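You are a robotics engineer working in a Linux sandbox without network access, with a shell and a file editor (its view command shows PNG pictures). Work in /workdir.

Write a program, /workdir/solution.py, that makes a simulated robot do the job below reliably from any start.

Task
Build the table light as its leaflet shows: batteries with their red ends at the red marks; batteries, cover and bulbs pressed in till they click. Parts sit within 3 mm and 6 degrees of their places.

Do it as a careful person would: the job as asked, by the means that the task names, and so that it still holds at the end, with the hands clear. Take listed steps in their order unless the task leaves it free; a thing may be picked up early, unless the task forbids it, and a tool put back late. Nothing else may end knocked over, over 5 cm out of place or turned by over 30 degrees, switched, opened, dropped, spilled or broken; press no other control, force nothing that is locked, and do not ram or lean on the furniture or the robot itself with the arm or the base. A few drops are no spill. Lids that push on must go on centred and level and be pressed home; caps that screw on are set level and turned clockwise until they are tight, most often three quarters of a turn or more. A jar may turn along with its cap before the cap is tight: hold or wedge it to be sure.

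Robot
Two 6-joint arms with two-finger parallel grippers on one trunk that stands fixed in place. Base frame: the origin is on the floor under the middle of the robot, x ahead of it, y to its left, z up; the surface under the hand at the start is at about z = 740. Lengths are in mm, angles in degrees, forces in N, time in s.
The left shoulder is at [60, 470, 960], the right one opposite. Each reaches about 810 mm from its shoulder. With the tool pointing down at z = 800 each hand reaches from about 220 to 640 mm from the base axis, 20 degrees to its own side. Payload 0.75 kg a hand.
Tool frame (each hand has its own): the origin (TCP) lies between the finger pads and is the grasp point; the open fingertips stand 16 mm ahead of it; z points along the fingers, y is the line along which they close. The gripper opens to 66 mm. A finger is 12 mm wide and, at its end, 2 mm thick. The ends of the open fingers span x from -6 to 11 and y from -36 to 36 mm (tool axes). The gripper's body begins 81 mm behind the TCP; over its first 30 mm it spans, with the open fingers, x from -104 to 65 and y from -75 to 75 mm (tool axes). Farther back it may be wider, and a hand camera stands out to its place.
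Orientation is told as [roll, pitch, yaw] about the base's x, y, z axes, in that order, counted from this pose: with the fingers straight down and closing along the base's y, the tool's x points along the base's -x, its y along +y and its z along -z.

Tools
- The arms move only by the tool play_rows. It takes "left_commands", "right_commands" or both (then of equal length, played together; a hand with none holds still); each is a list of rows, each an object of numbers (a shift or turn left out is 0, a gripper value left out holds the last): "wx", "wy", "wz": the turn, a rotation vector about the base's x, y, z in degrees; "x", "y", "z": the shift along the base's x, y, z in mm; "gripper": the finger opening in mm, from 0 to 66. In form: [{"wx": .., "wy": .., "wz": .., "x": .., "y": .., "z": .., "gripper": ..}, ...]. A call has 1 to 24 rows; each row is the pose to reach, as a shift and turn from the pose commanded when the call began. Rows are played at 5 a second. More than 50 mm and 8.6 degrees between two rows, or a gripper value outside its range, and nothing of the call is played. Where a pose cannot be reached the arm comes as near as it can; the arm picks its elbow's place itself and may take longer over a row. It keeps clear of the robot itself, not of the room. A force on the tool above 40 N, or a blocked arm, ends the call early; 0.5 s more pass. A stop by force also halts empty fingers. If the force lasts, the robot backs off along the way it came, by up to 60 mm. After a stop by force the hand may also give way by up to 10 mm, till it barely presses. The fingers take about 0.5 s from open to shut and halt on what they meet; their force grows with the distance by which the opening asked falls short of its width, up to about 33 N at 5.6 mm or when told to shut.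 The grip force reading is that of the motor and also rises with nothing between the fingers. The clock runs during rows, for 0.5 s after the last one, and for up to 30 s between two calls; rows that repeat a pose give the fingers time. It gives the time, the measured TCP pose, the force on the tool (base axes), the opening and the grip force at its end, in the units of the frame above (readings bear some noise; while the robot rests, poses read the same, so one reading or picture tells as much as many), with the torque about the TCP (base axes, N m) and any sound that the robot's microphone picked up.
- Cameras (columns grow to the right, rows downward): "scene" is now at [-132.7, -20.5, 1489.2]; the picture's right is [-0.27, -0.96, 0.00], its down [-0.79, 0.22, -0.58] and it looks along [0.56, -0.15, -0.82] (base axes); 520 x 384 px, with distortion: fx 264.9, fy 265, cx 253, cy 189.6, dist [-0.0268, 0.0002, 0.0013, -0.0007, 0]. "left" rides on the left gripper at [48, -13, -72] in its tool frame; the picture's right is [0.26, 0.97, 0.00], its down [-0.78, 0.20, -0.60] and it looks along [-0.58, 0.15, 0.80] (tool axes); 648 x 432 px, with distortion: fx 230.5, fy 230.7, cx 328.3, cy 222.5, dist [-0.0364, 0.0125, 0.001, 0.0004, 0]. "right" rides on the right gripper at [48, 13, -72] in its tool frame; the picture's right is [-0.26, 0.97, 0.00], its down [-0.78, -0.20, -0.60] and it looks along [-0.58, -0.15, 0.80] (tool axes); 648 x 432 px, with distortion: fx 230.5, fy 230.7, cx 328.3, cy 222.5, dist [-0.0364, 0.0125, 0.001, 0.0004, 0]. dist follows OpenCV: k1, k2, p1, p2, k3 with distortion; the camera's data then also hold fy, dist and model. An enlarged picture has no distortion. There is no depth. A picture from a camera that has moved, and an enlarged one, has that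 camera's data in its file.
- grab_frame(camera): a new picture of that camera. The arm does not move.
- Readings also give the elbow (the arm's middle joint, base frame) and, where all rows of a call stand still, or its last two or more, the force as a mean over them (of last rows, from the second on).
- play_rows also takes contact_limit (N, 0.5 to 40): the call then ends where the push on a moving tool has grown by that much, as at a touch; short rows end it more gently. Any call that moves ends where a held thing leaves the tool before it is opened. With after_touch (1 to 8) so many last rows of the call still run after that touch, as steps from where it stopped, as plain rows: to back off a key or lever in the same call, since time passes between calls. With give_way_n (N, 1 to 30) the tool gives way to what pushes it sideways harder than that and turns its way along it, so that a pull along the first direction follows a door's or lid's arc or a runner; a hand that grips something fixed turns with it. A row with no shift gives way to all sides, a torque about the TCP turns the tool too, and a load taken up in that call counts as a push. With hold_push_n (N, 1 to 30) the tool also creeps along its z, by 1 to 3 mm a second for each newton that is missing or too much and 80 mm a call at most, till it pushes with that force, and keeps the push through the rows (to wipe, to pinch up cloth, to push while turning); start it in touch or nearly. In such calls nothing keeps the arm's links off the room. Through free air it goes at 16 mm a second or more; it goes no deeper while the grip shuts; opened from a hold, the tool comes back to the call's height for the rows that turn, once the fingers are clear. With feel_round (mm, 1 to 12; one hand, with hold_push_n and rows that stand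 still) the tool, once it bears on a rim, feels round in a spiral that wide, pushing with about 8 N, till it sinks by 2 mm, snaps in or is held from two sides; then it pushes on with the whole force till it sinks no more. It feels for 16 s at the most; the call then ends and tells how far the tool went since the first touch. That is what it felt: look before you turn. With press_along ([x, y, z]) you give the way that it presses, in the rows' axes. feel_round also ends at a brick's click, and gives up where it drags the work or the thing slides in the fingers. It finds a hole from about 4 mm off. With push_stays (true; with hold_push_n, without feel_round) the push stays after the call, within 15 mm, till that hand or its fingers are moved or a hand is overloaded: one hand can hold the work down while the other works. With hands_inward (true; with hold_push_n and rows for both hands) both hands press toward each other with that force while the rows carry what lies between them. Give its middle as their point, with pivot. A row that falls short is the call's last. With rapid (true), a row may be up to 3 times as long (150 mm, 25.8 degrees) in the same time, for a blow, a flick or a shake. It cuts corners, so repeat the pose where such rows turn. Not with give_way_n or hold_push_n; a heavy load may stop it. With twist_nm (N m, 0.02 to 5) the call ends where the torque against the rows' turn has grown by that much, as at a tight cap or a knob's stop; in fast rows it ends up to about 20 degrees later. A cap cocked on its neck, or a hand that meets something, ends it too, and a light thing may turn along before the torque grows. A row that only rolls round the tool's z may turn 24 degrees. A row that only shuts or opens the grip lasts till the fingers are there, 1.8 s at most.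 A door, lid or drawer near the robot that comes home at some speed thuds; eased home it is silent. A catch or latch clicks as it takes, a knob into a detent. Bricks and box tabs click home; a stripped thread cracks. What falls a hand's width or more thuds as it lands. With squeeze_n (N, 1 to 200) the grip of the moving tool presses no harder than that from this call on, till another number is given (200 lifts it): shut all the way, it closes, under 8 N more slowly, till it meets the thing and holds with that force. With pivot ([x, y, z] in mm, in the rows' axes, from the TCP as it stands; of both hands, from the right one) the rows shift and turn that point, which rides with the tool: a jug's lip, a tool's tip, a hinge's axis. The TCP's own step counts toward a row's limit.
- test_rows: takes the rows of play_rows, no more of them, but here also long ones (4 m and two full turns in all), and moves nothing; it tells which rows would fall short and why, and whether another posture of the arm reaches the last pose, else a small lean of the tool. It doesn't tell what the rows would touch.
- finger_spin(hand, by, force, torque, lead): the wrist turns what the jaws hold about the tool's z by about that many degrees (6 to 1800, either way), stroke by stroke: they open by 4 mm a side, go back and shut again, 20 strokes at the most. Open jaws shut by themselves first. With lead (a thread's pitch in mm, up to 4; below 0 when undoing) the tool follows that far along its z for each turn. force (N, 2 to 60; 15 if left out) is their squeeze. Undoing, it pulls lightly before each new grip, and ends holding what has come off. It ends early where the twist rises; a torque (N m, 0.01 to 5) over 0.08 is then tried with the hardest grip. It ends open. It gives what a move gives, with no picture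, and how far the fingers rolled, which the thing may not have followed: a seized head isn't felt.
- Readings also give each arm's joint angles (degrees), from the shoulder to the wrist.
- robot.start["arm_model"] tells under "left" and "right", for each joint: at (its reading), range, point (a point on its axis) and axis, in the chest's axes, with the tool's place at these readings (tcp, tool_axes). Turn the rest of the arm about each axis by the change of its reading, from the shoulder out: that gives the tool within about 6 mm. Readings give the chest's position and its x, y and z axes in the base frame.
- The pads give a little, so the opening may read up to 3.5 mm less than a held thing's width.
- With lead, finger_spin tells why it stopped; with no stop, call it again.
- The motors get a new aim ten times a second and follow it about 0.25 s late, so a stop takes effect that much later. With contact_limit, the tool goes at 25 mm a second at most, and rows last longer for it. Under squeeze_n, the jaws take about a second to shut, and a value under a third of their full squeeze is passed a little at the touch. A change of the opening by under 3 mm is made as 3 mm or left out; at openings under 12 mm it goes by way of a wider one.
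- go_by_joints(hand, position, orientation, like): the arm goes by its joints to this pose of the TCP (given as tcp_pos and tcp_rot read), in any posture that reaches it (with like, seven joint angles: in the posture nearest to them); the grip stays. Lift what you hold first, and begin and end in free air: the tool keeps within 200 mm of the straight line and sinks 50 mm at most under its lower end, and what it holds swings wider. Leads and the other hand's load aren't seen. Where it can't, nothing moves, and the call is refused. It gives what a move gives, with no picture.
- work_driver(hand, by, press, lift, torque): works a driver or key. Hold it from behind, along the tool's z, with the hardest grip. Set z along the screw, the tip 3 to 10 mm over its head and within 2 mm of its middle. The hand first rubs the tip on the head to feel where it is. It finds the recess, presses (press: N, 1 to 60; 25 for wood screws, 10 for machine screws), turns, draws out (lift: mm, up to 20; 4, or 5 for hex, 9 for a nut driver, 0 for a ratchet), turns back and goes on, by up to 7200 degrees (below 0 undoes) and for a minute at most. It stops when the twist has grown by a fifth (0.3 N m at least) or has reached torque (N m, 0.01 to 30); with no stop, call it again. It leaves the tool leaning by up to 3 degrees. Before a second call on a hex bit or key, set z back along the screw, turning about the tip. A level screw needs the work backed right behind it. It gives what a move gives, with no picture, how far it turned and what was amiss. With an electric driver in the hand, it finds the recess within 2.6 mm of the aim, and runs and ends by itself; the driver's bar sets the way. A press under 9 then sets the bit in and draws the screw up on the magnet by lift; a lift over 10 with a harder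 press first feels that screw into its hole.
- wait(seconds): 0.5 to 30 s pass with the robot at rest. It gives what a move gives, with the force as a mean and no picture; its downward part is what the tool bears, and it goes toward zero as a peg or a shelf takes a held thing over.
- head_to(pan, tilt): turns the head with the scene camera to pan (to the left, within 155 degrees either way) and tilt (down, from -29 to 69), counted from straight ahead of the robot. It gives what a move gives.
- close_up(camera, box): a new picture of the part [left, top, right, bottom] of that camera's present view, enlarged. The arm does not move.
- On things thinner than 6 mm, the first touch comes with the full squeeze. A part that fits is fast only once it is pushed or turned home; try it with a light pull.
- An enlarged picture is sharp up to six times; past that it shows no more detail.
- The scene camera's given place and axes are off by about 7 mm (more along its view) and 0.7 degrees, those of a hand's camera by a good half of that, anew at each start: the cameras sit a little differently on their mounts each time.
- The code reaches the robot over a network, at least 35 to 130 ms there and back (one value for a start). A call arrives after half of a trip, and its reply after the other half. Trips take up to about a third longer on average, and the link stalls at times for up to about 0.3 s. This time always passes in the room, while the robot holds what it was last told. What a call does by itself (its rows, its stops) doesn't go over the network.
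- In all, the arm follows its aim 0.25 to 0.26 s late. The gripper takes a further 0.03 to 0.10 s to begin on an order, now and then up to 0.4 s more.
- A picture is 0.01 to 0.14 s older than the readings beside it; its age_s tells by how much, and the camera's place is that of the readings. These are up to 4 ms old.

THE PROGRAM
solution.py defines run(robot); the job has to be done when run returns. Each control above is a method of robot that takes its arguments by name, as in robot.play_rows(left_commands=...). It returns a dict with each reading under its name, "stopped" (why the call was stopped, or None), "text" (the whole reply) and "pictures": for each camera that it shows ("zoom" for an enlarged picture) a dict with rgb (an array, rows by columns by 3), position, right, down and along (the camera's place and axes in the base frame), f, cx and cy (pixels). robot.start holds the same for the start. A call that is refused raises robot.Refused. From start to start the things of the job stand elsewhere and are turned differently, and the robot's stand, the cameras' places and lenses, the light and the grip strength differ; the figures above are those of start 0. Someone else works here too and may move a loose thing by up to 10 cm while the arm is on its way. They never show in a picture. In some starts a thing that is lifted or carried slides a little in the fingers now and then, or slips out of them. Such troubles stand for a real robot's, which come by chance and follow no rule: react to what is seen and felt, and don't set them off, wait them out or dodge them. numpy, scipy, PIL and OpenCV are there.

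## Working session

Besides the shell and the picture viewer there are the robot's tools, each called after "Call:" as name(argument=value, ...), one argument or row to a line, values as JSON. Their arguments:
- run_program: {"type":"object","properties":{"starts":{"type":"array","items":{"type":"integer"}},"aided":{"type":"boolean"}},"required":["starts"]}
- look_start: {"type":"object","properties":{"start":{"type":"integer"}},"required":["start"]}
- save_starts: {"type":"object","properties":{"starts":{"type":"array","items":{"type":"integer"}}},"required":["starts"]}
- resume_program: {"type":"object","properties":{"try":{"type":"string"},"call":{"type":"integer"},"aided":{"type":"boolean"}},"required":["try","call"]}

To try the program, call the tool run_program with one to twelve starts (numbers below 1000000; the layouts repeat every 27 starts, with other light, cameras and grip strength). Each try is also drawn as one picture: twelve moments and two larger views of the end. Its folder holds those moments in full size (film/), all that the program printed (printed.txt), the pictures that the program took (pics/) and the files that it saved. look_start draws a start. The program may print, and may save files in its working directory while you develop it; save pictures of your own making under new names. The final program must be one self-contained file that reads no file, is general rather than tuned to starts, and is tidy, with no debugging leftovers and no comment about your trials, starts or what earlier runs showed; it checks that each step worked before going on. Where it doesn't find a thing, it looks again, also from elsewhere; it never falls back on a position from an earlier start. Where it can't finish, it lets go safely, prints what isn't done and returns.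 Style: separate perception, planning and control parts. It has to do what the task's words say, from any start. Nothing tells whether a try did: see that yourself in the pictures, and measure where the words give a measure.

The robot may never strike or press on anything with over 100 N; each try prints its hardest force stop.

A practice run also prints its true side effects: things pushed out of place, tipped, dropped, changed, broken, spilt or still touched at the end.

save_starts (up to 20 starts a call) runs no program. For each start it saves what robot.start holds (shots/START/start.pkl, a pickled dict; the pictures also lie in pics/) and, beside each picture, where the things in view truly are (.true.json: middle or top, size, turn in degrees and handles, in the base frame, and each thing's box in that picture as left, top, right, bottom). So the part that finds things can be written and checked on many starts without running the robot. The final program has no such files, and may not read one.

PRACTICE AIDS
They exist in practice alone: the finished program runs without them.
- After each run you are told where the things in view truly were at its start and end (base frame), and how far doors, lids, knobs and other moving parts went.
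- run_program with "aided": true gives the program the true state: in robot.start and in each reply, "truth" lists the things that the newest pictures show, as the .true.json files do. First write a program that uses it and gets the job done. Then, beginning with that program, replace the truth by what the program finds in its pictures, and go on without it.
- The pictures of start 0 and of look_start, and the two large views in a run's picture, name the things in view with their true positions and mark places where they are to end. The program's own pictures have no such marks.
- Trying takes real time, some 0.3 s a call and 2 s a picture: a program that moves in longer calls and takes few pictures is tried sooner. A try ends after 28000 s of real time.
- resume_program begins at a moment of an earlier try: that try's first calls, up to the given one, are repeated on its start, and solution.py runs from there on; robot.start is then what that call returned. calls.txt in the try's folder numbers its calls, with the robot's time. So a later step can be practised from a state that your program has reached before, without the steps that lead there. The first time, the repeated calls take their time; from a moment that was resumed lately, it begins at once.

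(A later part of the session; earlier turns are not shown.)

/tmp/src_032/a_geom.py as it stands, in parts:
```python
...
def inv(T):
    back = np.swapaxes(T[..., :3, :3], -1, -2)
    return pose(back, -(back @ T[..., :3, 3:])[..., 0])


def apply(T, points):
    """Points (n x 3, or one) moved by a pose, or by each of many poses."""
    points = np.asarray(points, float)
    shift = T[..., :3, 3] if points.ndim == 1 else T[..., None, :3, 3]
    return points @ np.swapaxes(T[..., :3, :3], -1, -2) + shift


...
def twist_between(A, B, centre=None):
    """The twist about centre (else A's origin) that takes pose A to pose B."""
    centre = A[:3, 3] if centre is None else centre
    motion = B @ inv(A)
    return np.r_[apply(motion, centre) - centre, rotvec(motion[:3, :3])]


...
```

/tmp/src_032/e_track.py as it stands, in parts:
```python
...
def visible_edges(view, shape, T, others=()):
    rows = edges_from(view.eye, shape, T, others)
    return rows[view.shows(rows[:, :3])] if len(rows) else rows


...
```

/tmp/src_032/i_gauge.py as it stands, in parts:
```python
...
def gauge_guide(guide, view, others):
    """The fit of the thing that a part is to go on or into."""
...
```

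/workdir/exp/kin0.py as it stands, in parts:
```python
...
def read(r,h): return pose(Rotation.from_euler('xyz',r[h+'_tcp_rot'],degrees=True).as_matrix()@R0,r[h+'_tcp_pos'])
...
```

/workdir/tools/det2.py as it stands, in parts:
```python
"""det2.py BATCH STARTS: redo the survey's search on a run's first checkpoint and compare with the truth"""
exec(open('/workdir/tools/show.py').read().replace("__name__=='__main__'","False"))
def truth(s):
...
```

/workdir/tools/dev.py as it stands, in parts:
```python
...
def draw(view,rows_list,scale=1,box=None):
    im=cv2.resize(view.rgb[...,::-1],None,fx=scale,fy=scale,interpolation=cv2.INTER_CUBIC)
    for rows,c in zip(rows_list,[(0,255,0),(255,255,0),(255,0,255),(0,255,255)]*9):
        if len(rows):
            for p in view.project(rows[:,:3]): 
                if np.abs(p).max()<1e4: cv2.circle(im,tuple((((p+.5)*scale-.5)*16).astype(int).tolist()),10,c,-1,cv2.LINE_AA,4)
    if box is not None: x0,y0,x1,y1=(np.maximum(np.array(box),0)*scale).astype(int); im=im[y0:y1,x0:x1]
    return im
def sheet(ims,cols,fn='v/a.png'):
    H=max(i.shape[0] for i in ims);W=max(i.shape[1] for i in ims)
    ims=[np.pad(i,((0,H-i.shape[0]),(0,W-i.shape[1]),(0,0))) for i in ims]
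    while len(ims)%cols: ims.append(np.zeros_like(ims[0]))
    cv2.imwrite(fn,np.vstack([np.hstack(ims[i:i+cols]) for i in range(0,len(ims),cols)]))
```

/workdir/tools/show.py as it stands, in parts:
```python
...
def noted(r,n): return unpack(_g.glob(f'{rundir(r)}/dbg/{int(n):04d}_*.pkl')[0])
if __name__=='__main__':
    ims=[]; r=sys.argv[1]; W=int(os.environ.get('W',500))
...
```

View /workdir/v/a.png

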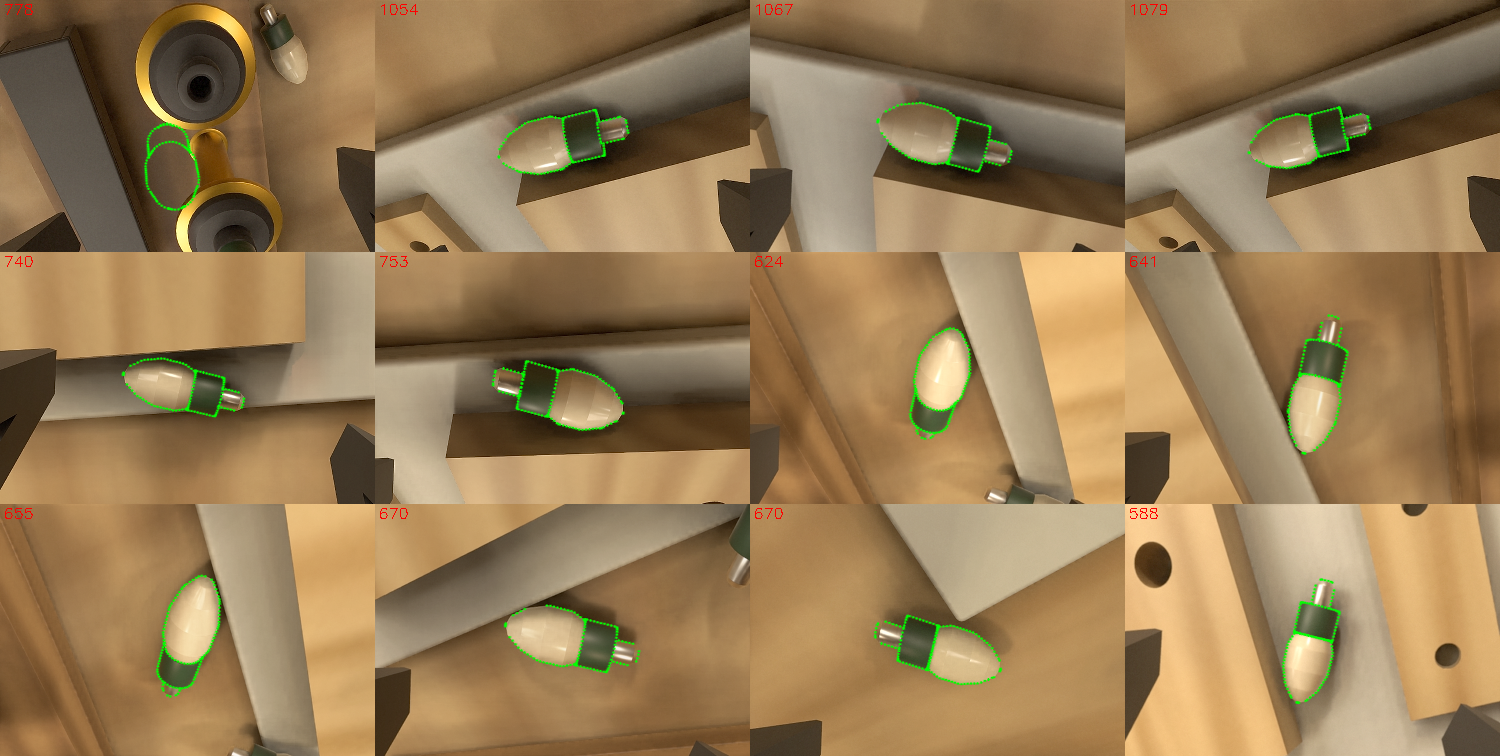

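```bash
cd /workdir; cat src/k_plan.py
```

```text
# ======================================================================================
# Planning, part 2: how to hold a part, and with which arm to move it
# ======================================================================================

HOVER = 45.0
PICK_GAPS = {6.0: 0.0, 3.0: 0.4, 1.5: 1.4}  # room beside each pad, and what it costs
PUT_GAPS = {7.0: 0.0, 3.0: 0.3}
# A cover that lies too far off is gripped askew: by these leans and turns, with this room beside the pads.
SKEWS, SKEW_GAPS = [(6, 8), (12, 16), (18, 16), (24, 20)], {6.0: 1.0, 12.0: 1.2}
RELAY_COST = 2.5
FULL_SQUEEZE = 200.0


class Grip:
    """A way to hold a part: the tool's pose T in its frame, and the width between the pads."""

    def __init__(self, T, width, squeeze, cost):
        self.T, self.width, self.squeeze, self.cost = T, width, squeeze, cost


def grips_across(width, spot, depth, squeeze, costs):
    """Grips along the part's y, one for each tilt; at a tilt above 0 the camera is low. The pads
    meet the spot depth mm ahead of the TCP, a thin part that lies with their lower corner."""
    grips = []
    for tilt, cost in costs.items():
        R = about(1, -tilt) @ TOOL_DOWN
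        corner = 2.6 * np.sign(tilt) * np.cos(np.radians(tilt)) * (abs(tilt) > 35 and width < 20)
        grips.append(Grip(pose(R, spot - R @ (PAD_X - corner, 0, depth)), width, squeeze, cost))
    return grips


def grips_endwise(length, depth, squeeze, cost):
    turns = [np.array([[0, 0, 1], [side, 0, 0], [0, side, 0]]) for side in (-1, 1)]
    return [Grip(pose(R, length / 2 * UP - R @ (PAD_X, 0, depth)), length, squeeze, cost) for R in turns]


def either_way(costs, extra=0.0):
    return {side * tilt: cost + extra * (side < 0) for tilt, cost in costs.items() for side in (1, -1)}


def grips_for(thing):
    if thing.name == "stem":
        dish = thing.shape.length - 16.5
        return (grips_across(39.0, dish * UP, 8.0, FULL_SQUEEZE, {
                    5: 0.4, 15: 0.1, 25: 0, 35: 0.1, 43: 0.3, 50: 0.4, 57: 0.5, 65: 0.8, 75: 1.1, 90: 1.2,
                    -15: 1.0, -55: 1.2, -65: 1.2, -75: 1.3, -90: 1.3})
                + grips_across(14.8, (PEG + dish) / 2 * UP, 10.0, FULL_SQUEEZE,
                               either_way({75: 1.3, 90: 1.2, 105: 1.2, 120: 1.3, 135: 1.5})))
    if thing.name == "bulb":
        return (grips_across(15.0, 24.5 * UP, 11.2, FULL_SQUEEZE, {
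                    10: 0, 30: 0, 45: 0.2, 55: 0, 62: 0.05, 70: 0.2, 80: 0.5, 90: 0.9, -45: 0.7, -60: 0.6,
                    -70: 0.7, -80: 0.9, -90: 0.9, **either_way({105: 1, 120: 1, 135: 1.2})})
                + grips_endwise(BULB.length, 12.5, 12, 1.0))
    if thing.name == "battery":
        return (grips_across(14.0, 24.5 * UP, 11.2, FULL_SQUEEZE,
                             either_way({90 + lean: (lean / 45) ** 2 for lean in range(-50, 51, 10)}))
                + grips_endwise(BATTERY_WITH_NUB, 12.0, 20, 0.5))
    if thing.name == "cover":
        return grips_across(29.0, 13 * UP, 9.0, FULL_SQUEEZE, {tilt: (tilt / 45) ** 2 for tilt in range(-45, 46, 9)})
    if thing.name == "base":
        width, height = (29.0, 41) if thing.shape is COVERED_BASE else (21.9, 37)
        return [grip for x in (0, -49, 49) for grip in grips_across(
            width, np.array([x, HOLDER_Y, height]), 13.0, FULL_SQUEEZE,
            {tilt: (tilt / 60) ** 2 + abs(x) / 40 for tilt in range(-50, 51, 10)})]
    return grips_across(37.5, 28 * UP, 9.0, 12, {
        0: 0.1, 10: 0, 20: 0, 30: 0.15, 40: 0.4, 50: 0.9, 65: 1.2, 80: 1.6, -12: 0.4, -25: 0.7, -40: 0.85, -55: 1.2})


def spins(shape, step):
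    """The turns about its z that leave a part looking the same."""
    return pose(about(2, np.arange(0, 360, step if isinstance(shape, Turned) else 180)))


def skewed(lean, turn):
    """The poses, in a cover's frame, that are off by these angles and still let a grip square it."""
    skews = [twist_pose(np.array([0, 0, lean / 6, side * lean, 0, way * turn]), 13 * UP)
             for side in (-1, 1) for way in (-1, 0, 1)]
    return (np.array(skews)[:, None] @ spins(COVER, 180)).reshape(-1, 4, 4)


def levelled(shape, T):
    """The pose of a part that looks as it does at T, with its y level if it is round."""
    if not isinstance(shape, Turned):
        return T
    return on_axis(T[:3, 3], T[:3, 2]) @ pose(about(2, np.degrees(np.arctan2(T[1, 2], T[0, 2]))))


def lying(shape):
    """The pose in which a round part lies on the plane z = 0, its middle over the origin."""
    z, r = np.array([spot for profile, _ in shape.pieces for spot in profile], float).T
    rise = np.radians(np.arange(0, 25, 0.25))[:, None]
    heights = (r * np.cos(rise) - (z - shape.length / 2) * np.sin(rise)).max(axis=1)
    axis = np.array([np.cos(rise[heights.argmin(), 0]), 0, np.sin(rise[heights.argmin(), 0])])
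    return on_axis(heights.min() * UP - shape.length / 2 * axis, axis)


def strain(q):
    """What it costs to work in a posture: near its limits an arm is hard to set finely."""
    room = np.minimum(q - JOINT_LOW, JOINT_HIGH - q)
    cost = np.exp(-np.maximum(room, 0) / 7).sum(axis=-1) + 0.25 * (q[..., 3] / 90) ** 2
    return np.where(room.min(axis=-1) > 2, cost, np.inf)


def way_in(T):
    """The way up from tool poses that keeps a part midway between the fingers."""
    across = T[..., :3, 1]
    return unit(UP - across * across[..., 2:])


def pose_costs(arm, tools, openings, things=None, hover=HOVER, leeway=0.0):
    """What it costs to come down to each tool pose from hover mm above. The room counts only
    where things are given, and is taken as larger by the leeway."""
    costs = np.full(tools.shape[:-2], np.inf)
    level = (np.abs(tools[..., 2, 1]) < 0.55) & (tools[..., 2, 2] < 0.05)
    tools, openings = tools[level], np.broadcast_to(openings, level.shape)[level]
    low, high = (arm.posture_for(shifted(tools, height * way_in(tools))) for height in (0, hover))
    cost = 2 * tools[:, 2, 1] ** 2 + (strain(low) + strain(high)) / 2
    cost[np.abs(high - low).max(axis=1) > 14 + hover / 4] = np.inf
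    for miss in arm.misses:
        cost += np.exp(-(((tools - miss)[:, :3] / (0.5, 0.5, 0.5, 25)) ** 2).sum(axis=(1, 2)))
    for share in (0, 0.25, 0.55, 1) if things else ():
        left = np.flatnonzero(np.isfinite(cost))
        if len(left):
            room = arm_gaps(arm, low[left] + share * (high - low)[left], openings[left], things)
            cost[left] += crowding(room + leeway, things) / (1 + 6 * share)
    costs[level] = cost
    return costs


class Reach:
    """For each grip of a part at the pose T: an arm's best tool pose there, the opening, and the
    cost. Gaps tell what each room beside the pads costs; turns, how a grip may be turned on the part."""

    def __init__(self, arm, shape, T, grips, gaps, things, hover=HOVER, leeway=0.0, turns=None):
        turns = spins(shape, 10) if turns is None else turns
        tools = levelled(shape, T) @ turns @ np.array([grip.T for grip in grips])[:, None]
        self.costs, self.openings = np.full(len(grips), np.inf), np.zeros(len(grips))
        self.tools = tools[:, 0].copy()
        things = [*things, Thing("itself", shape, T, berth=-0.5, care=0.0)]
        for gap, extra in gaps.items():
            openings = np.minimum(np.array([grip.width for grip in grips]) + 2 * gap, FULL_OPENING)
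            asked = np.flatnonzero(self.costs > extra + 0.4)
            costs = pose_costs(arm, tools[asked], openings[asked, None], things, hover, leeway) + extra
            for i, cost in zip(asked, costs):
                if cost.min() < self.costs[i]:
                    self.costs[i], self.tools[i], self.openings[i] = cost.min(), tools[i, cost.argmin()], openings[i]


class Spot:
    """Where to put a part: a pose, the thing whose sight guides it there, if any, and the heights
    as for a seat."""

    def __init__(self, T, guide=None, entry=0.0, clear=0.0, seat=None):
        self.guide, self.entry, self.clear, self.seat = guide, entry, clear, seat
        self.local, self.hover = inv(guide.T) @ T if guide else T, clear + 28.0
        self.clicks, self.tolerance = (seat.clicks, seat.tolerance) if seat else (False, 0.5)

    @property
    def T(self):
        return self.guide.T @ self.local if self.guide else self.local


class Move:
    """A part's way to a spot: the arm, its grip, and the tool's pose and opening at the pick.
    Onward tells what each grip in each arm would cost from there on."""

    def __init__(self, cost, arm, part, grip, tool, opening, spot, onward):
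        self.cost, self.arm, self.part, self.spot, self.onward = cost, arm, part, spot, onward
        self.grip, self.tool, self.opening = grip, tool, opening


class Planner:
    """Chooses arms, grips and spots."""

    def __init__(self, arms, bench):
        self.arms, self.bench, self.base_weighed = list(arms), bench, None

    def spot_of(self, seat):
        guide = seat.on.part if seat.on else self.bench.base
        return Spot(self.bench.base.T @ seat.T, guide, seat.entry, seat.clear, seat)

    def picks(self, part, leeway=0.0):
        """Each arm's reach for a part where it lies."""
        ways = [(PICK_GAPS, None)]
        if leeway and part.name == "cover":
            ways += [(SKEW_GAPS, skewed(*skew)) for skew in SKEWS]
        for gaps_beside, turns in ways:
            picks = [Reach(arm, part.shape, part.T, grips_for(part), gaps_beside, self.bench.obstacles(but=part),
                           HOVER, leeway, turns) for arm in self.arms]
            if any(np.isfinite(pick.costs).any() for pick in picks):
                break
        return picks

    def puts(self, arm, part, spot, grips=None, leeway=0.0):
        reach = Reach(arm, part.shape, spot.T, grips or grips_for(part), PUT_GAPS,
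                      self.bench.obstacles(but=part), spot.hover, leeway)
        if spot.guide and spot.guide.name == "stem":
            others = [Thing(part.name, part.shape, shifted(spot.T, spot.hover * UP)), *self.bench.riders]
            others.remove(spot.guide)
            for i in np.flatnonzero(np.isfinite(reach.costs)):
                view = arm.view_from(shifted(reach.tools[i], spot.hover * UP))
                shown = len(visible_edges(view, spot.guide.shape, spot.guide.T, others))
                reach.costs[i] += 3 * np.exp(-shown / 20) if shown > 24 - 2 * leeway else np.inf
        return reach

    def put_pose(self, arm, part, spot, grip):
        """The tool's pose and its opening for putting a held part on the spot, or None."""
        for leeway in (0, 2, 4):
            reach = self.puts(arm, part, spot, [grip], leeway)
            if np.isfinite(reach.costs[0]):
                return reach.tools[0], reach.openings[0]
        return None

    def press_pose(self, arm, part, opening):
        """A pose of the tool, tilted a little from its present one, in which a face of the fingers'
        ends lies as flat as may be on the part's top; and the middle of that face."""
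        tilts = np.arange(-16, 17, 4)
        turns = arm.tool[:3, :3] @ about(1, tilts)
        flatness = -turns[:, 2] @ PRESSING_FACES[:, 1].T
        points = PRESSING_FACES[flatness.argmax(axis=1), 0]
        tools = pose(turns, part.top - (turns @ points[..., None])[..., 0])
        tools[:, 2, 3] += part.top[2] - apply(tools, FINGER_END.corners)[..., 2].min(axis=1)
        costs = pose_costs(arm, shifted(tools, -3 * UP), opening, self.bench.obstacles(but=part), 12.0, 2.0)
        best = np.minimum(costs + 45 * (1 - flatness.max(axis=1)), 99 + np.abs(tilts)).argmin()
        return tools[best], points[best]

    def seat_for(self, arm, part, grip):
        """The spot of the next seat to try a held part in, or None if this grip reaches none.
        The seat that is hardest for other grips is taken first."""
        spots = [self.spot_of(seat) for seat in self.bench.seats_for(part)]
        spots = [spot for spot in spots if self.puts(arm, part, spot, [grip], 1.0).costs[0] < 1.5 * RELAY_COST]
        return max(spots, key=lambda spot: np.minimum(self.puts(arm, part, spot).costs, 4).sum(), default=None)

    def rest_for(self, arm, part, grip, but):
        """The nearest other spot where a held part can wait, or None."""
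        rests = [rest for rest in self.resting_spots(part) if np.linalg.norm(rest.T - but.T) > 30]
        holds = spins(part.shape, 30) @ grip.T
        rests.sort(key=lambda rest: pose_costs(arm, rest.T @ holds, 0.0).min() - (rest.guide is not None)
                   + np.linalg.norm(rest.T[:3, 3] - part.centre) / 300)
        return next((rest for rest in rests[:25] if self.put_pose(arm, part, rest, grip) is not None), None)

    def _move(self, part, picks, onward, spot):
        """The cheapest move, from each arm's picks and what each grip in each arm costs further on."""
        grips = grips_for(part)
        costs = np.array([pick.costs for pick in picks]) + onward + [grip.cost for grip in grips]
        a, g = np.unravel_index(costs.argmin(), costs.shape)
        return Move(costs[a, g], self.arms[a], part, grips[g], picks[a].tools[g], picks[a].openings[g], spot,
                    onward)

    def revised(self, move):
        """The move, suited to where its part is now seen; it keeps its grip if it can."""
        for leeway in (0.0, 2.5):
            picks = self.picks(move.part, leeway)
            for pick in picks:
                pick.costs += 0.02 * np.minimum([np.linalg.norm(twist_between(move.tool, T)) for T in pick.tools], 50)
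            better = self._move(move.part, picks, move.onward, move.spot)
            if np.isfinite(better.cost):
                return better
        return None

    def look_posture(self, move, failed=()):
        """A posture near the pick from which the part shows well, unlike those that have failed."""
        arm, part, things = move.arm, move.part, self.bench.obstacles()
        hover = shifted(move.tool, HOVER * way_in(move.tool))
        tools = np.array([hover] + [shifted(move.tool @ pose(p=(-x, 0, -z)), up * UP)
                                    for x in (-12, 8, 28) for z in (25, 45, 70) for up in (10, 35)])
        q = arm.posture_for(tools)
        room = arm_gaps(arm, q, FULL_OPENING, things).min(axis=1)
        others = self.bench.sight_blockers(but=part)
        shown = np.array([len(visible_edges(arm.view_from(T), part.shape, part.T, others)) for T in tools])
        score = shown / max(shown.max(), 1) - np.linalg.norm(tools[:, :3, 3] - hover[:3, 3], axis=1) / 250
        score -= np.maximum(8 - room, 0) / 5 + np.maximum(3 - joint_room(q), 0)
        score -= sum(np.exp(-np.abs(q - other).max(axis=1) / 10) for other in failed)
        return q[score.argmax()]

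    def next_move(self, seats, leeway=0.0):
        """The next move toward filling the seats, low ones first; None if there is none. The
        parts are shared out so that all seats together cost least."""
        wanted = [seat.rank for part in self.bench.loose for seat in self.bench.seats_for(part) if seat in seats]
        rank, ends = max(wanted, default=None), {}
        for seat in seats:
            for part in [part for part in self.bench.loose if part.shape is seat.shape][:1]:
                ends[seat] = np.array([self.puts(arm, part, self.spot_of(seat), leeway=leeway).costs
                                       for arm in self.arms])
        later = sum(np.min([np.minimum(ends[seat], 3.5) for seat in ends if seat.rank == other], axis=0)
                    for other in {seat.rank for seat in ends} - {rank})
        ends = {seat: cost + 0.3 * later for seat, cost in ends.items() if seat.rank == rank}
        seats = list(ends)
        parts = [part for part in self.bench.loose if set(self.bench.seats_for(part)) & set(seats)]
        picks = {part: self.picks(part, leeway) for part in parts}
        moves = {(part, seat): self._move(part, picks[part], ends[seat], self.spot_of(seat))
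                 for part in parts for seat in seats if part.shape is seat.shape}
        costs = np.array([[min(moves[part, seat].cost, 9) if (part, seat) in moves else 99 for seat in seats]
                          for part in parts]).reshape(len(parts), len(seats))
        pairs = [(parts[i], seats[k]) for i, k in zip(*linear_sum_assignment(costs)) if costs[i, k] < 99]
        pairs.sort(key=lambda pair: min(moves[pair].cost, 9) + apply(pair[1].T, pair[0].corners)[:, 2].max() / 6)
        for part, seat in pairs:
            options = [moves[part, seat]]
            if options[0].cost > 1.5 * RELAY_COST:
                options.append(self.relay(part, picks[part], ends[seat]))
            best = min(options, key=lambda move: move.cost)
            if np.isfinite(best.cost):
                return best
        return None

    def resting_spots(self, part):
        """Free places where the part can wait: holes of the racks, and level ground."""
        bench, spots = self.bench, []
        others = [thing for thing in bench.obstacles(but=part) if thing not in (TABLE, bench.mat, bench.tray)]
        holes, depth = {"stem": (RACK_HOLES, PEG), "bulb": (SMALL_RACK_HOLES, PIN)}.get(part.name, ([], 0))
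        for hole in holes:
            hole = apply(bench.tray.T, hole)
            if all(other.distance(hole + [[0, 0, 5], [0, 0, 45]]).min() > 22 for other in others):
                spots.append(Spot(pose(p=hole - depth * UP), bench.tray, depth, depth))
        upright = part.name == "cover" or "shade" in part.name
        front = bench.tray.centre[0] - 165
        places = np.array([(x, y, yaw) for x in np.arange(front + 25, front + 330, 30)
                           for y in np.arange(bench.mat.centre[1] - 90, bench.tray.centre[1] + 215, 30)
                           for yaw in range(0, 1 if "shade" in part.name else 180 if upright else 360, 45)])
        at_rest = np.eye(4) if upright else lying(part.shape)
        corners = apply(at_rest, part.corners)
        lo, hi = corners.min(axis=0) - 12, corners.max(axis=0) + 12
        ground = np.array([(x, y, 0.0) for x in np.linspace(lo[0], hi[0], 8) for y in np.linspace(lo[1], hi[1], 4)])
        points = apply(flat_pose(*places.T), ground)
        floor = bench.floor(points)
        points[..., 2] = floor + 8
        free = (np.ptp(floor, axis=1) == 0) & (floor[:, 0] < TABLE_Z + BOARD_TOP) & (points[..., 0].min(axis=1) > front)
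        free &= gaps(points, np.zeros(len(ground)), others).min(axis=1) > 8
        return spots + [Spot(T) for T in flat_pose(*places[free].T, floor[free, 0]) @ at_rest]

    def relay(self, part, picks, ends):
        """The first move of the cheapest way over one or two resting spots, given what each grip in
        each arm costs at the end. A spot's room is reckoned only once the way leads over it."""
        grips, rests = grips_for(part), self.resting_spots(part)
        own = np.array([grip.cost for grip in grips])
        first = np.array([pick.costs for pick in picks]) + own
        if not (rests and np.isfinite(first).any() and np.isfinite(ends).any()):
            return self._move(part, picks, np.inf, None)
        holds = spins(part.shape, 30) @ np.array([grip.T for grip in grips])[:, None]
        there = np.array([[pose_costs(arm, rest.T @ holds, 0.0).min(axis=1) for arm in self.arms] for rest in rests])
        there, known = there + 0.5, np.zeros(len(rests), bool)
        for attempt in range(60):
            doubt = np.where(known, 0.0, attempt / 30)
            last = (there + own + ends).min(axis=(1, 2)) + RELAY_COST + doubt
            hops = there + last[:, None, None]
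            onward = (there + own + np.minimum(ends, hops.min(axis=0))).reshape(len(rests), -1)
            totals = (there + first).min(axis=(1, 2)) + onward.min(axis=1) + doubt
            i = totals.argmin()
            a, g = np.unravel_index(onward[i].argmin(), ends.shape)
            way = [i] if ends[a, g] <= hops[:, a, g].min() else [i, hops[:, a, g].argmin()]
            if not np.isfinite(totals[i]) or known[way].all():
                return self._move(part, picks, there[i] + onward[i].min() + RELAY_COST, rests[i])
            for k in (k for k in way if not known[k]):
                there[k], known[k] = [self.puts(arm, part, rests[k]).costs for arm in self.arms], True
        return self._move(part, picks, np.inf, None)

    def clearing_move(self, part):
        """A move that takes the part well away from where it is, or None."""
        picks = self.picks(part)
        rests = [rest for rest in self.resting_spots(part) if np.linalg.norm(rest.T[:2, 3] - part.centre[:2]) > 110]
        rests.sort(key=lambda rest: (rest.guide is None, np.linalg.norm(rest.T[:2, 3] - part.centre[:2])))
        moves = [self._move(part, picks, [self.puts(arm, part, rest).costs for arm in self.arms], rest)
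                 for rest in rests[:5] + rests[5:200:13]]
        return min((move for move in moves if np.isfinite(move.cost)), key=lambda move: move.cost, default=None)

    def in_the_way(self, seats):
        """The loose things that stand near the seats or the parts for them, the nearest first."""
        parts = [part for part in self.bench.loose if any(part.shape is seat.shape for seat in seats)]
        points = np.array([part.centre for part in parts] + [self.spot_of(seat).T[:3, 3] for seat in seats])
        near = {other: np.linalg.norm((points - other.centre)[:, :2], axis=1).min() - other.middle[2]
                for other in self.bench.loose if parts and other not in parts}
        return sorted((other for other in near if near[other] < 70), key=near.get)

    def base_cost(self, places, seats):
        """How hard the seats would be to fill with the base at each of the places."""
        total = np.zeros(len(places))
        for seat in seats:
            grips = [grip for grip in grips_for(seat) if grip.cost < (0.4 if seat.name == "stem" else 0.9)
                     and grip.width < 45 and (seat.name != "bulb" or grip.T[2, 2] > -0.6)]
            local = levelled(seat.shape, seat.T) @ spins(seat.shape, 30) @ np.array([grip.T for grip in grips])[:, None]
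            own = np.repeat([grip.cost for grip in grips], local.shape[1])
            local = local.reshape(-1, 4, 4)
            level = (np.abs(local[:, 2, 1]) < 0.1) & (local[:, 2, 2] < 0)
            tools, costs = places[:, None] @ local[level], [np.full(len(places), 8.0)]
            for arm in self.arms:
                cost = strain(arm.posture_for(shifted(tools, 20 * UP))) + own[level]
                cost[apply(tools, HAND_CORNERS)[..., 0].min(axis=-1) < 190] = np.inf
                nearer = "right" if seat.name == "cover" or "shade" in seat.name else "left"
                relay = RELAY_COST * (arm.hand != nearer) * (1 + (seat.name == "cover"))
                costs.append(np.sort(cost, axis=1)[:, :2].clip(0, 6).mean(axis=1) + relay)
            total += np.min(costs, axis=0)
        return total

    def base_fits(self, places, margin):
        """Whether the base, at each of the places, stays so far from the other things."""
        bench = self.bench
        rim = np.vstack([outline_edges((-125, 125), (-55, 55), z, ANY, 8)[:, :3] for z in (5, 28)])
        things = [bench.tray, bench.mat, bench.leaflet, *bench.loose]
        points = apply(places, rim)
        return ((gaps(points, np.zeros(len(rim)), things).min(axis=1) > margin)
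                & (points[..., 0].min(axis=1) > max(bench.tray.centre[0] - 190, 215)))

    def base_is_settled(self):
        """Whether the base is still about where no drag was found to be of use."""
        return self.base_weighed is not None and np.linalg.norm(twist_between(self.base_weighed, self.bench.base.T)) < 35

    def best_drag(self, least_gain, urgent=()):
        """The arm, its grip and the base's poses for a drag that eases the job, or None. Seats
        that are urgent count threefold."""
        bench, grips = self.bench, grips_for(self.bench.base)
        seats = [seat for seat in bench.seats if seat.part is None] + 2 * list(urgent)
        here = flat_place(bench.base.T)
        middle = (bench.tray.centre[1] + bench.mat.centre[1]) / 2
        places = np.array([(x, y, here[2] + turn) for x in np.arange(330, max(here[0], 450) + 1, 24)
                           for y in middle + np.arange(-100, 101, 20) for turn in range(-90, 91, 15)])
        places = places[self.base_fits(flat_pose(*places.T), 9)]
        effort = np.linalg.norm((places - here) / (200, 200, 45), axis=1)
        costs = self.base_cost(flat_pose(*places.T), seats) + effort
        limit = self.base_cost(bench.base.T[None], seats)[0] - least_gain
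        flipped = pose(about(2, 180.0), (2 * PAD_X, 0, 0))
        grips += [Grip(grip.T @ flipped, grip.width, grip.squeeze, grip.cost) for grip in grips]
        riders = bench.riders
        skins = apply(bench.base.T @ np.array([grip.T for grip in grips]), gripper_skin(grips[0].width + 10))
        room = gaps(skins, np.zeros(skins.shape[1]), [TABLE] + [part for part in riders if part.name != "cover"]).min(axis=1)
        grips = [grip for grip, gap in zip(grips, room) if gap > 1.5]
        holds = np.array([grip.T for grip in grips])
        things = [thing for thing in bench.obstacles(but=bench.base) if thing not in riders]
        snug = next((gap for gap in (4, 0) if self.base_fits(bench.base.T[None], gap)[0]), -3)
        for i in np.argsort(costs)[:150]:
            if costs[i] > limit or not grips:
                break
            for turn_from in (0.0, 0.5):
                share = np.linspace(0, 1, 13)[:, None]
                share = np.c_[share, share, np.clip((share - turn_from) / (1 - turn_from), 0, 1)]
                path = flat_pose(*(here + share * (places[i] - here)).T)
                if not self.base_fits(path[1:], snug).all():
                    continue
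                for arm in self.arms:
                    tools = path[None, ::3] @ holds[:, None]
                    cost = pose_costs(arm, tools, grips[0].width + 10, things)
                    smooth = np.abs(np.diff(arm.posture_for(tools), axis=1)).max(axis=(1, 2)) < 45
                    cost = np.where(smooth, cost.max(axis=1), np.inf) + [grip.cost for grip in grips]
                    if np.isfinite(cost.min()):
                        return arm, grips[cost.argmin()], path
        self.base_weighed = bench.base.T
        return None
```

```bash
cd /workdir
cat > /tmp/t2.py <<'E'
exec(open('/workdir/tools/show.py').read().replace("__name__=='__main__'","False"))
ims=[]
for r,n in (('032_28',1054),('032_28',1067),('032_28',1079),('032_36',740),('032_36',753),('032_50',624),('032_50',641),('032_50',655),('032_50',670),('032_71',670),('032_30',588)):
    D=noted(r,n); v=D['view']; tray=[o for o in D['others'] if o.name=='tray'][0]; oth=[o for o in D['others'] if o is not tray]+D['things']
    fit=gauge_guide(tray,v,oth); p=D['things'][0].centre
    print(r,n,round(fit.share,2),fit.count,twist_between(tray.T,fit.T,p).round(1),'local',apply(inv(tray.T),p).round(1))
    ims.append(draw(v,[visible_edges(v,tray.shape,fit.T,oth),visible_edges(v,tray.shape,tray.T,oth)],375/v.size[0]))
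sheet(ims,4)
E
python3 /tmp/t2.py; cat src/j_room.py; sed -n '/^FINGER/,$p' src/d_arm.py
```

```text
032_28 1054 1.0 28 [ 0.8 -0.1  0.5 -0.1 -0.2 -0.1] local [ -42.8 -114.    16. ]
032_28 1067 1.0 21 [-0.9 -0.5  1.  -0.2  0.1  0.1] local [ -44.4 -114.6   16.5]
032_28 1079 0.97 34 [ 1.  -0.2  0.4 -0.1 -0.3 -0.1] local [ -42.6 -114.4   16. ]
032_36 740 1.0 31 [-0.8  1.  -0.5  0.1 -0.  -0.1] local [ -62.7 -115.7   15.9]
032_36 753 0.95 20 [-0.1  0.4  0.1 -0.  -0.   0.1] local [ -62.  -116.5   15.8]
032_50 624 1.0 22 [ 1.5  0.1 -2.9  0.4 -0.1  0.6] local [ -82.4 -138.2    8.4]
032_50 641 1.0 12 [ 0.4  1.2  0.1 -0.  -0.   0.2] local [ -80.5 -137.3    8.5]
032_50 655 1.0 22 [ 0.7  2.  -2.1  0.3 -0.1  0.3] local [ -81.3 -136.3    8.6]
032_50 670 1.0 21 [-0.2  1.5 -0.7  0.1 -0.  -0.1] local [ -81.1 -136.2    8.7]
032_71 670 1.0 9 [-0.   2.  -0.6  0.   0.1  0.3] local [ 174.4 -132.8    8.1]
032_30 588 1.0 70 [ 0.3 -0.4  0.4 -0.   0.3 -0.1] local [ -9.6 -73.3  17.1]


# ======================================================================================
# Planning, part 1: the room, and ways through it
# ======================================================================================

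FAR = 40.0
HAND_PAD = 6.0
WRIST_RADIUS = 36.0
TRANSIT_ROOM = 18.0


def block(name, xs, ys, zs, T=np.eye(4), berth=0.0, care=1.0):
    return Thing(name, Blocks([], plain=[(xs, ys, zs)]), T, berth, care)


TABLE = block("table", (-200, 1200), (-1200, 1200), (TABLE_Z - 100, TABLE_Z), berth=-1.5, care=0.3)
ARM_MOUNTS = [((0, front), (y - half, y + half), (858, top))
              for y in (-470, 470) for front, half, top in ((142, 72, 925), (110, 55, 990))]
TRUNK = Thing("trunk", Blocks([], plain=[((-300, 181), (-620, 620), (700, 858)), *ARM_MOUNTS]), np.eye(4), 1.0, 0.3)


def arm_points(arm, postures, opening, load=None):
    """Points over the hand, its wrist and a load (given in the tool frame) for each posture,
    and how far each point is to stay from things."""
    elbow, wrist, _, T = links(arm.hand, postures + arm.offsets)
    skin = gripper_skin(opening)
    pads = np.r_[np.zeros(2 * len(FINGER_SKIN)), np.full(len(HAND_SKIN), HAND_PAD)]
    if load is not None:
        skin, pads = np.vstack([skin, load]), np.r_[pads, np.zeros(len(load))]
    forearm = wrist[:, None] + np.linspace(0, 0.6, 6)[:, None] * (elbow - wrist)[:, None]
    return np.concatenate([apply(T, skin), forearm], axis=1), np.r_[pads, np.full(6, WRIST_RADIUS)]


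def gaps(points, pads, things):
    """For each set of points and each thing, the room between them beyond the thing's berth."""
    room = np.full((len(points), len(things)), FAR)
    lo, hi = points.min(axis=1) - WRIST_RADIUS, points.max(axis=1) + WRIST_RADIUS
    for k, thing in enumerate(things):
        corners = apply(thing.T, thing.corners)
        near_lo, near_hi = corners.min(axis=0) - FAR - thing.berth, corners.max(axis=0) + FAR + thing.berth
        sets = np.flatnonzero(np.all((hi > near_lo) & (lo < near_hi), axis=1))
        if len(sets):
            part = points[sets]
            i, j = np.nonzero(np.all((part > near_lo) & (part < near_hi), axis=2))
            np.minimum.at(room[:, k], sets[i], thing.distance(part[i, j]) - pads[j] - thing.berth)
    return room


def arm_gaps(arm, postures, opening, things, load=None):
    """The gaps of the hand in each posture. The robot keeps clear of its trunk by its own
    readings, so that gap is also taken as the robot reckons it."""
    room = gaps(*arm_points(arm, postures, opening, load), things)
    if TRUNK in things:
        said = apply(forward(arm.hand, postures), gripper_skin(opening)[..., 2 * len(FINGER_SKIN) - 40:, :])
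        k = things.index(TRUNK)
        room[:, k] = np.minimum(room[:, k], gaps(said, np.full(said.shape[1], 3.0), [TRUNK])[:, 0])
    return room


def crowding(room, things):
    """What it costs to come so near to the things; without bound where one would be touched."""
    care = np.array([thing.care for thing in things])
    cost = (care * np.exp(-np.maximum(room, 0) / 5.0)).sum(axis=1)
    return np.where(room.min(axis=1) < 0, np.inf, cost)


def in_steps(hand, postures, mm, degrees):
    """The path through the postures, straight in the joints, cut into steps no longer than given."""
    path = [np.asarray(postures[0], float)]
    for a, b in zip(postures, postures[1:]):
        fine = np.linspace(a, b, 41)
        T = forward(hand, fine)
        shift = np.linalg.norm(np.diff(T[:, :3, 3], axis=0), axis=1) / mm
        trace = np.einsum("nij,nij->n", T[1:, :3, :3], T[:-1, :3, :3])
        turn = np.degrees(np.arccos(np.clip((trace - 1) / 2, -1, 1))) / degrees
        swing = np.abs(b - a).max() / 40 / (1.5 * degrees)
        done = np.r_[0, np.cumsum(np.maximum(np.maximum(shift, turn), swing) + 1e-9)]
        marks = np.linspace(0, done[-1], int(np.ceil(done[-1])) + 1)[1:]
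        path += [a + (b - a) * share for share in np.interp(marks, done, np.linspace(0, 1, 41))]


def raised(arm, q, height):
    """The posture with the tool so much higher, drawn in if the arm is too short for that."""
    T = arm.tool_at(q)
    inward = unit((SHOULDER[arm.hand] - T[:3, 3]) * [1, 1, 0])
    for share in (0.0, 0.25, 0.5, -0.3):
        higher = arm.posture_for(shifted(T, height * (UP + share * inward)))
        if joint_room(higher) > -3 and np.abs(higher - q).max() < 20 + 0.25 * height:
            return higher
    return q - [0, height / 9, 0, 0, 0, 0]


def route(arm, goal, things, opening, load=None):
    """Postures that lead from the arm's to the goal, and the least room along them."""
    def room_along(postures):
        path = in_steps(arm.hand, postures, 12, 4)
        return arm_gaps(arm, path, opening, things, load).min(axis=1), path

    start, best = arm.q, (-np.inf, None)
    ends = arm_gaps(arm, np.array([start, goal]), opening, things, load).min(axis=1)
    lifts = [(0, 0), (0, 50), (50, 0), (50, 50), (50, 110), (110, 50), (110, 110), (180, 180)]
    ways = [[start, raised(arm, start, a), raised(arm, goal, b), goal] for a, b in lifts]
    ways.append([start, raised(arm, start, 130), READY, raised(arm, goal, 130), goal])
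    for way in ways:
        way = [q for i, q in enumerate(way) if i == 0 or np.abs(q - way[i - 1]).max() > 0.05]
        if len(way) < 2:
            return [goal], ends.min()
        room, path = room_along(way)
        gone = np.r_[0, np.cumsum(np.linalg.norm(np.diff(forward(arm.hand, path)[:, :3, 3], axis=0), axis=1))]
        wanted = np.minimum(ends[0] + 0.12 * gone, ends[1] + 0.12 * (gone[-1] - gone)) - 2
        spare = (room - np.minimum(wanted, TRANSIT_ROOM)).min()
        if spare > best[0]:
            best = (spare, way[1:], room.min())
        if spare >= 0:
            break
    return best[1:]


def viewpoints(arm, target, distance, lean):
    """Postures from which the hand's camera sees the target from above, leaning by up to so much."""
    sight = unit([-0.2, -0.05 * SIDE[arm.hand], 1.0])
    R = np.array([rot(tilt * about(2, around)[0]) @ about(2, roll) @ TOOL_DOWN
                  for tilt in np.linspace(0, lean, 3) for around in range(0, 360, 45 if tilt else 360)
                  for roll in range(0, 360, 24)])
    q = arm.posture_for(pose(R, target - R @ (arm.mount[:3, 3] + distance * sight)))
    return q[joint_room(q) > 6]


def in_sight(arm, postures, points, opening):
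    """For each posture, which of the points the hand's camera sees past its fingers."""
    local = apply(inv(arm.tool_at(postures) @ arm.mount), points)
    slopes = local[..., :2] / np.maximum(local[..., 2:], 1.0)
    seen = (np.abs(slopes[..., 0]) < 0.95) & (slopes[..., 1] > -0.93) & (slopes[..., 1] < 0.4)
    for blind in finger_blinds(arm.mount, opening):
        seen[seen] = ~blind.hides(local[seen], np.zeros(3), 0.0)
    return seen
FINGERTIP = 16.0
FULL_OPENING = 66.0

# The wrist is kept bent one way, so that no path crosses its singularity.
JOINT_LOW = np.array([-120.0, -95.0, 22.0, -168.0, 14.0, -168.0])
JOINT_HIGH = np.array([120.0, 70.5, 165.0, 168.0, 120.0, 168.0])
PARKED = np.array([-50.0, -25.0, 110.0, 0.0, 95.0, 0.0])
READY = np.array([20.0, -15.0, 88.0, 0.0, 95.0, 0.0])


def about(axis, angles):
    """Rotation matrices about x, y or z (0, 1, 2) for an array of angles."""
    angles = np.radians(np.asarray(angles, float))
    i, j = (axis + 1) % 3, (axis + 2) % 3
    R = np.zeros(angles.shape + (3, 3))
    R[..., axis, axis] = 1
    R[..., i, i] = R[..., j, j] = np.cos(angles)
    R[..., j, i] = np.sin(angles)
    R[..., i, j] = -R[..., j, i]
    return R


def links(hand, q):
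    """The elbow, the wrist, the six joint axes and the tool's pose."""
    side, q = SIDE[hand], np.moveaxis(np.asarray(q, float), -1, 0)
    waist = about(2, side * q[0])
    elbow = SHOULDER[hand] + waist @ about(1, q[1]) @ UPPER_ARM
    forearm = waist @ about(1, q[1] + q[2]) @ about(2, side * q[3])
    wrist = elbow + FOREARM * forearm[..., 2]
    tool = forearm @ about(1, q[4]) @ about(2, side * q[5])
    axes = [side * waist[..., 2], waist[..., 1], waist[..., 1],
            side * forearm[..., 2], forearm[..., 1], side * tool[..., 2]]
    return elbow, wrist, axes, pose(tool, wrist + WRIST_TO_TCP * tool[..., 2])


def forward(hand, q):
    return links(hand, q)[3]


def jacobian(hand, q, point):
    """The twist (mm, degrees) of a point that rides on the tool, for a degree of each joint."""
    elbow, wrist, axes, _ = links(hand, q)
    pivots = np.array([SHOULDER[hand], SHOULDER[hand], elbow, wrist, wrist, wrist])
    return np.c_[np.radians(np.cross(axes, point - pivots)), axes].T


def inverse(hand, T):
    """The joint angles for tool poses; a pose beyond reach gives a straight elbow."""
    side, R = SIDE[hand], T[..., :3, :3]
    x, y, z = np.moveaxis(T[..., :3, 3] - WRIST_TO_TCP * R[..., 2] - SHOULDER[hand], -1, 0)
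    upper, crank = np.linalg.norm(UPPER_ARM), np.arctan2(UPPER_ARM[0], UPPER_ARM[2])
    span = np.sqrt(x * x + y * y + z * z)
    bend = np.arccos(np.clip((span ** 2 - upper ** 2 - FOREARM ** 2) / (2 * upper * FOREARM), -1, 1))
    lift = np.arctan2(FOREARM * np.sin(bend), upper + FOREARM * np.cos(bend))
    waist, shoulder, elbow = np.degrees(
        [np.arctan2(y, x), np.arctan2(np.hypot(x, y), z) - lift - crank, bend + crank])
    M = np.swapaxes(about(2, waist) @ about(1, shoulder + elbow), -1, -2) @ R
    roll, pitch, spin = np.degrees([np.arctan2(M[..., 1, 2], M[..., 0, 2]),
                                    np.arccos(np.clip(M[..., 2, 2], -1, 1)),
                                    np.arctan2(M[..., 2, 1], -M[..., 2, 0])])
    return np.stack([side * waist, shoulder, elbow, side * roll, pitch, side * spin], axis=-1)


def joint_room(q):
    """How many degrees the posture is from its nearest limit; below 0 it cannot be taken."""
    return np.minimum(q - JOINT_LOW, JOINT_HIGH - q).min(axis=-1)


def sharpened(hand, q, T):
    """The joint angles near q that give the tool pose T, which is read more finely than they."""
    near = forward(hand, q)
    J = jacobian(hand, q, near[:3, 3])
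    return q + np.linalg.solve(J.T @ J + 0.3 * np.eye(6), J.T @ twist_between(near, T))


def read_posture(reply, hand):
    R = Rotation.from_euler("xyz", reply[hand + "_tcp_rot"], degrees=True).as_matrix() @ TOOL_DOWN
    q = np.delete(np.array(reply[hand + "_joint angles"], float), 2)
    return sharpened(hand, q, pose(R, reply[hand + "_tcp_pos"]))


# A finger's cross sections: z, half its width about PAD_X, and its inner and outer face beyond
# the opening.
PAD_X = 3.5
FINGER = [(16, 5.0, 0.0, 2.3), (4, 9.2, 0.0, 7.6), (-30, 21.5, 3.7, 23.5), (-48, 28.5, 5.2, 28.5),
          (-71, 20.5, 7.0, 28.5)]
HAND_BOXES = [((-25, 18), (-76, 76), (-98, -71)), ((-44, 26), (-22, 22), (-215, -97)),
              ((-120, -42), (-24, 24), (-142, -96)), ((15, 64), (-36, 36), (-100, -68))]


def finger_solid(sections, swell=0.0):
    """The finger on the +y side of a shut gripper, between some of its cross sections."""
    return Solid([(PAD_X + x * (half + swell), y, z + swell) for z, half, inner, outer in sections
                  for x in (-1, 1) for y in (inner - swell, outer + swell)])


FINGER_END = finger_solid(FINGER[:2])
# The faces with which the fingers' ends can press: the middle of each, and its normal.
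PRESSING_FACES = np.array([[(PAD_X, 0, FINGERTIP), (0, 0, 1)],
                           [(PAD_X + 7.1, 0, 10), (0.94, 0, 0.33)], [(PAD_X - 7.1, 0, 10), (-0.94, 0, 0.33)]])
FINGER_SKIN = np.vstack([FINGER_END.skin(3.5), finger_solid(FINGER[1:]).skin(10)])
HAND_CORNERS = np.vstack([Solid.box(*box).corners for box in HAND_BOXES])
HAND_SKIN = np.vstack([Solid.box(*box).skin(16) for box in HAND_BOXES])


def jaws_shape():
    """The outline of the open fingers' ends, as the hand's camera sees it."""
    outer = [(14.6, 15.15, -14), (10.47, 6.8, 6), (8.41, 2.56, 16)]
    inner = [(8.41, 0, 16), (-1.31, 0, 16), (-4.89, 0.98, 6), (-11.97, 2.94, -14)]
    marks = []
    for side in (-1, 1):
        for line, outward in ((outer, (1, side, 0.3)), (inner, (-0.5, -side, 0.5))):
            line = (np.array(line) + [0, FULL_OPENING / 2, 0]) * [1, side, 1]
            marks += [line_edges(a, b, unit(outward), DARK, 0.8) for a, b in zip(line, line[1:])]
    return Blocks([], marks, [((3, 4), (0, 1), (8, 9))])


JAWS = jaws_shape()


def gripper_skin(opening):
    """Points all over a gripper, in its tool frame, at one opening or at each of many."""
    finger = FINGER_SKIN + np.multiply.outer(opening, [[0, 0.5, 0]])
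    hand = np.broadcast_to(HAND_SKIN, np.shape(opening) + HAND_SKIN.shape)
    return np.concatenate([finger, finger * [1, -1, 1], hand], axis=-2)


def finger_blinds(mount, opening):
    """The fingers, a little swollen, as bodies in the frame of the hand's camera."""
    finger = finger_solid(FINGER, swell=1.2).corners + [0, opening / 2, 0]
    return [Solid(apply(inv(mount), finger * [1, side, 1])) for side in (-1, 1)]
```

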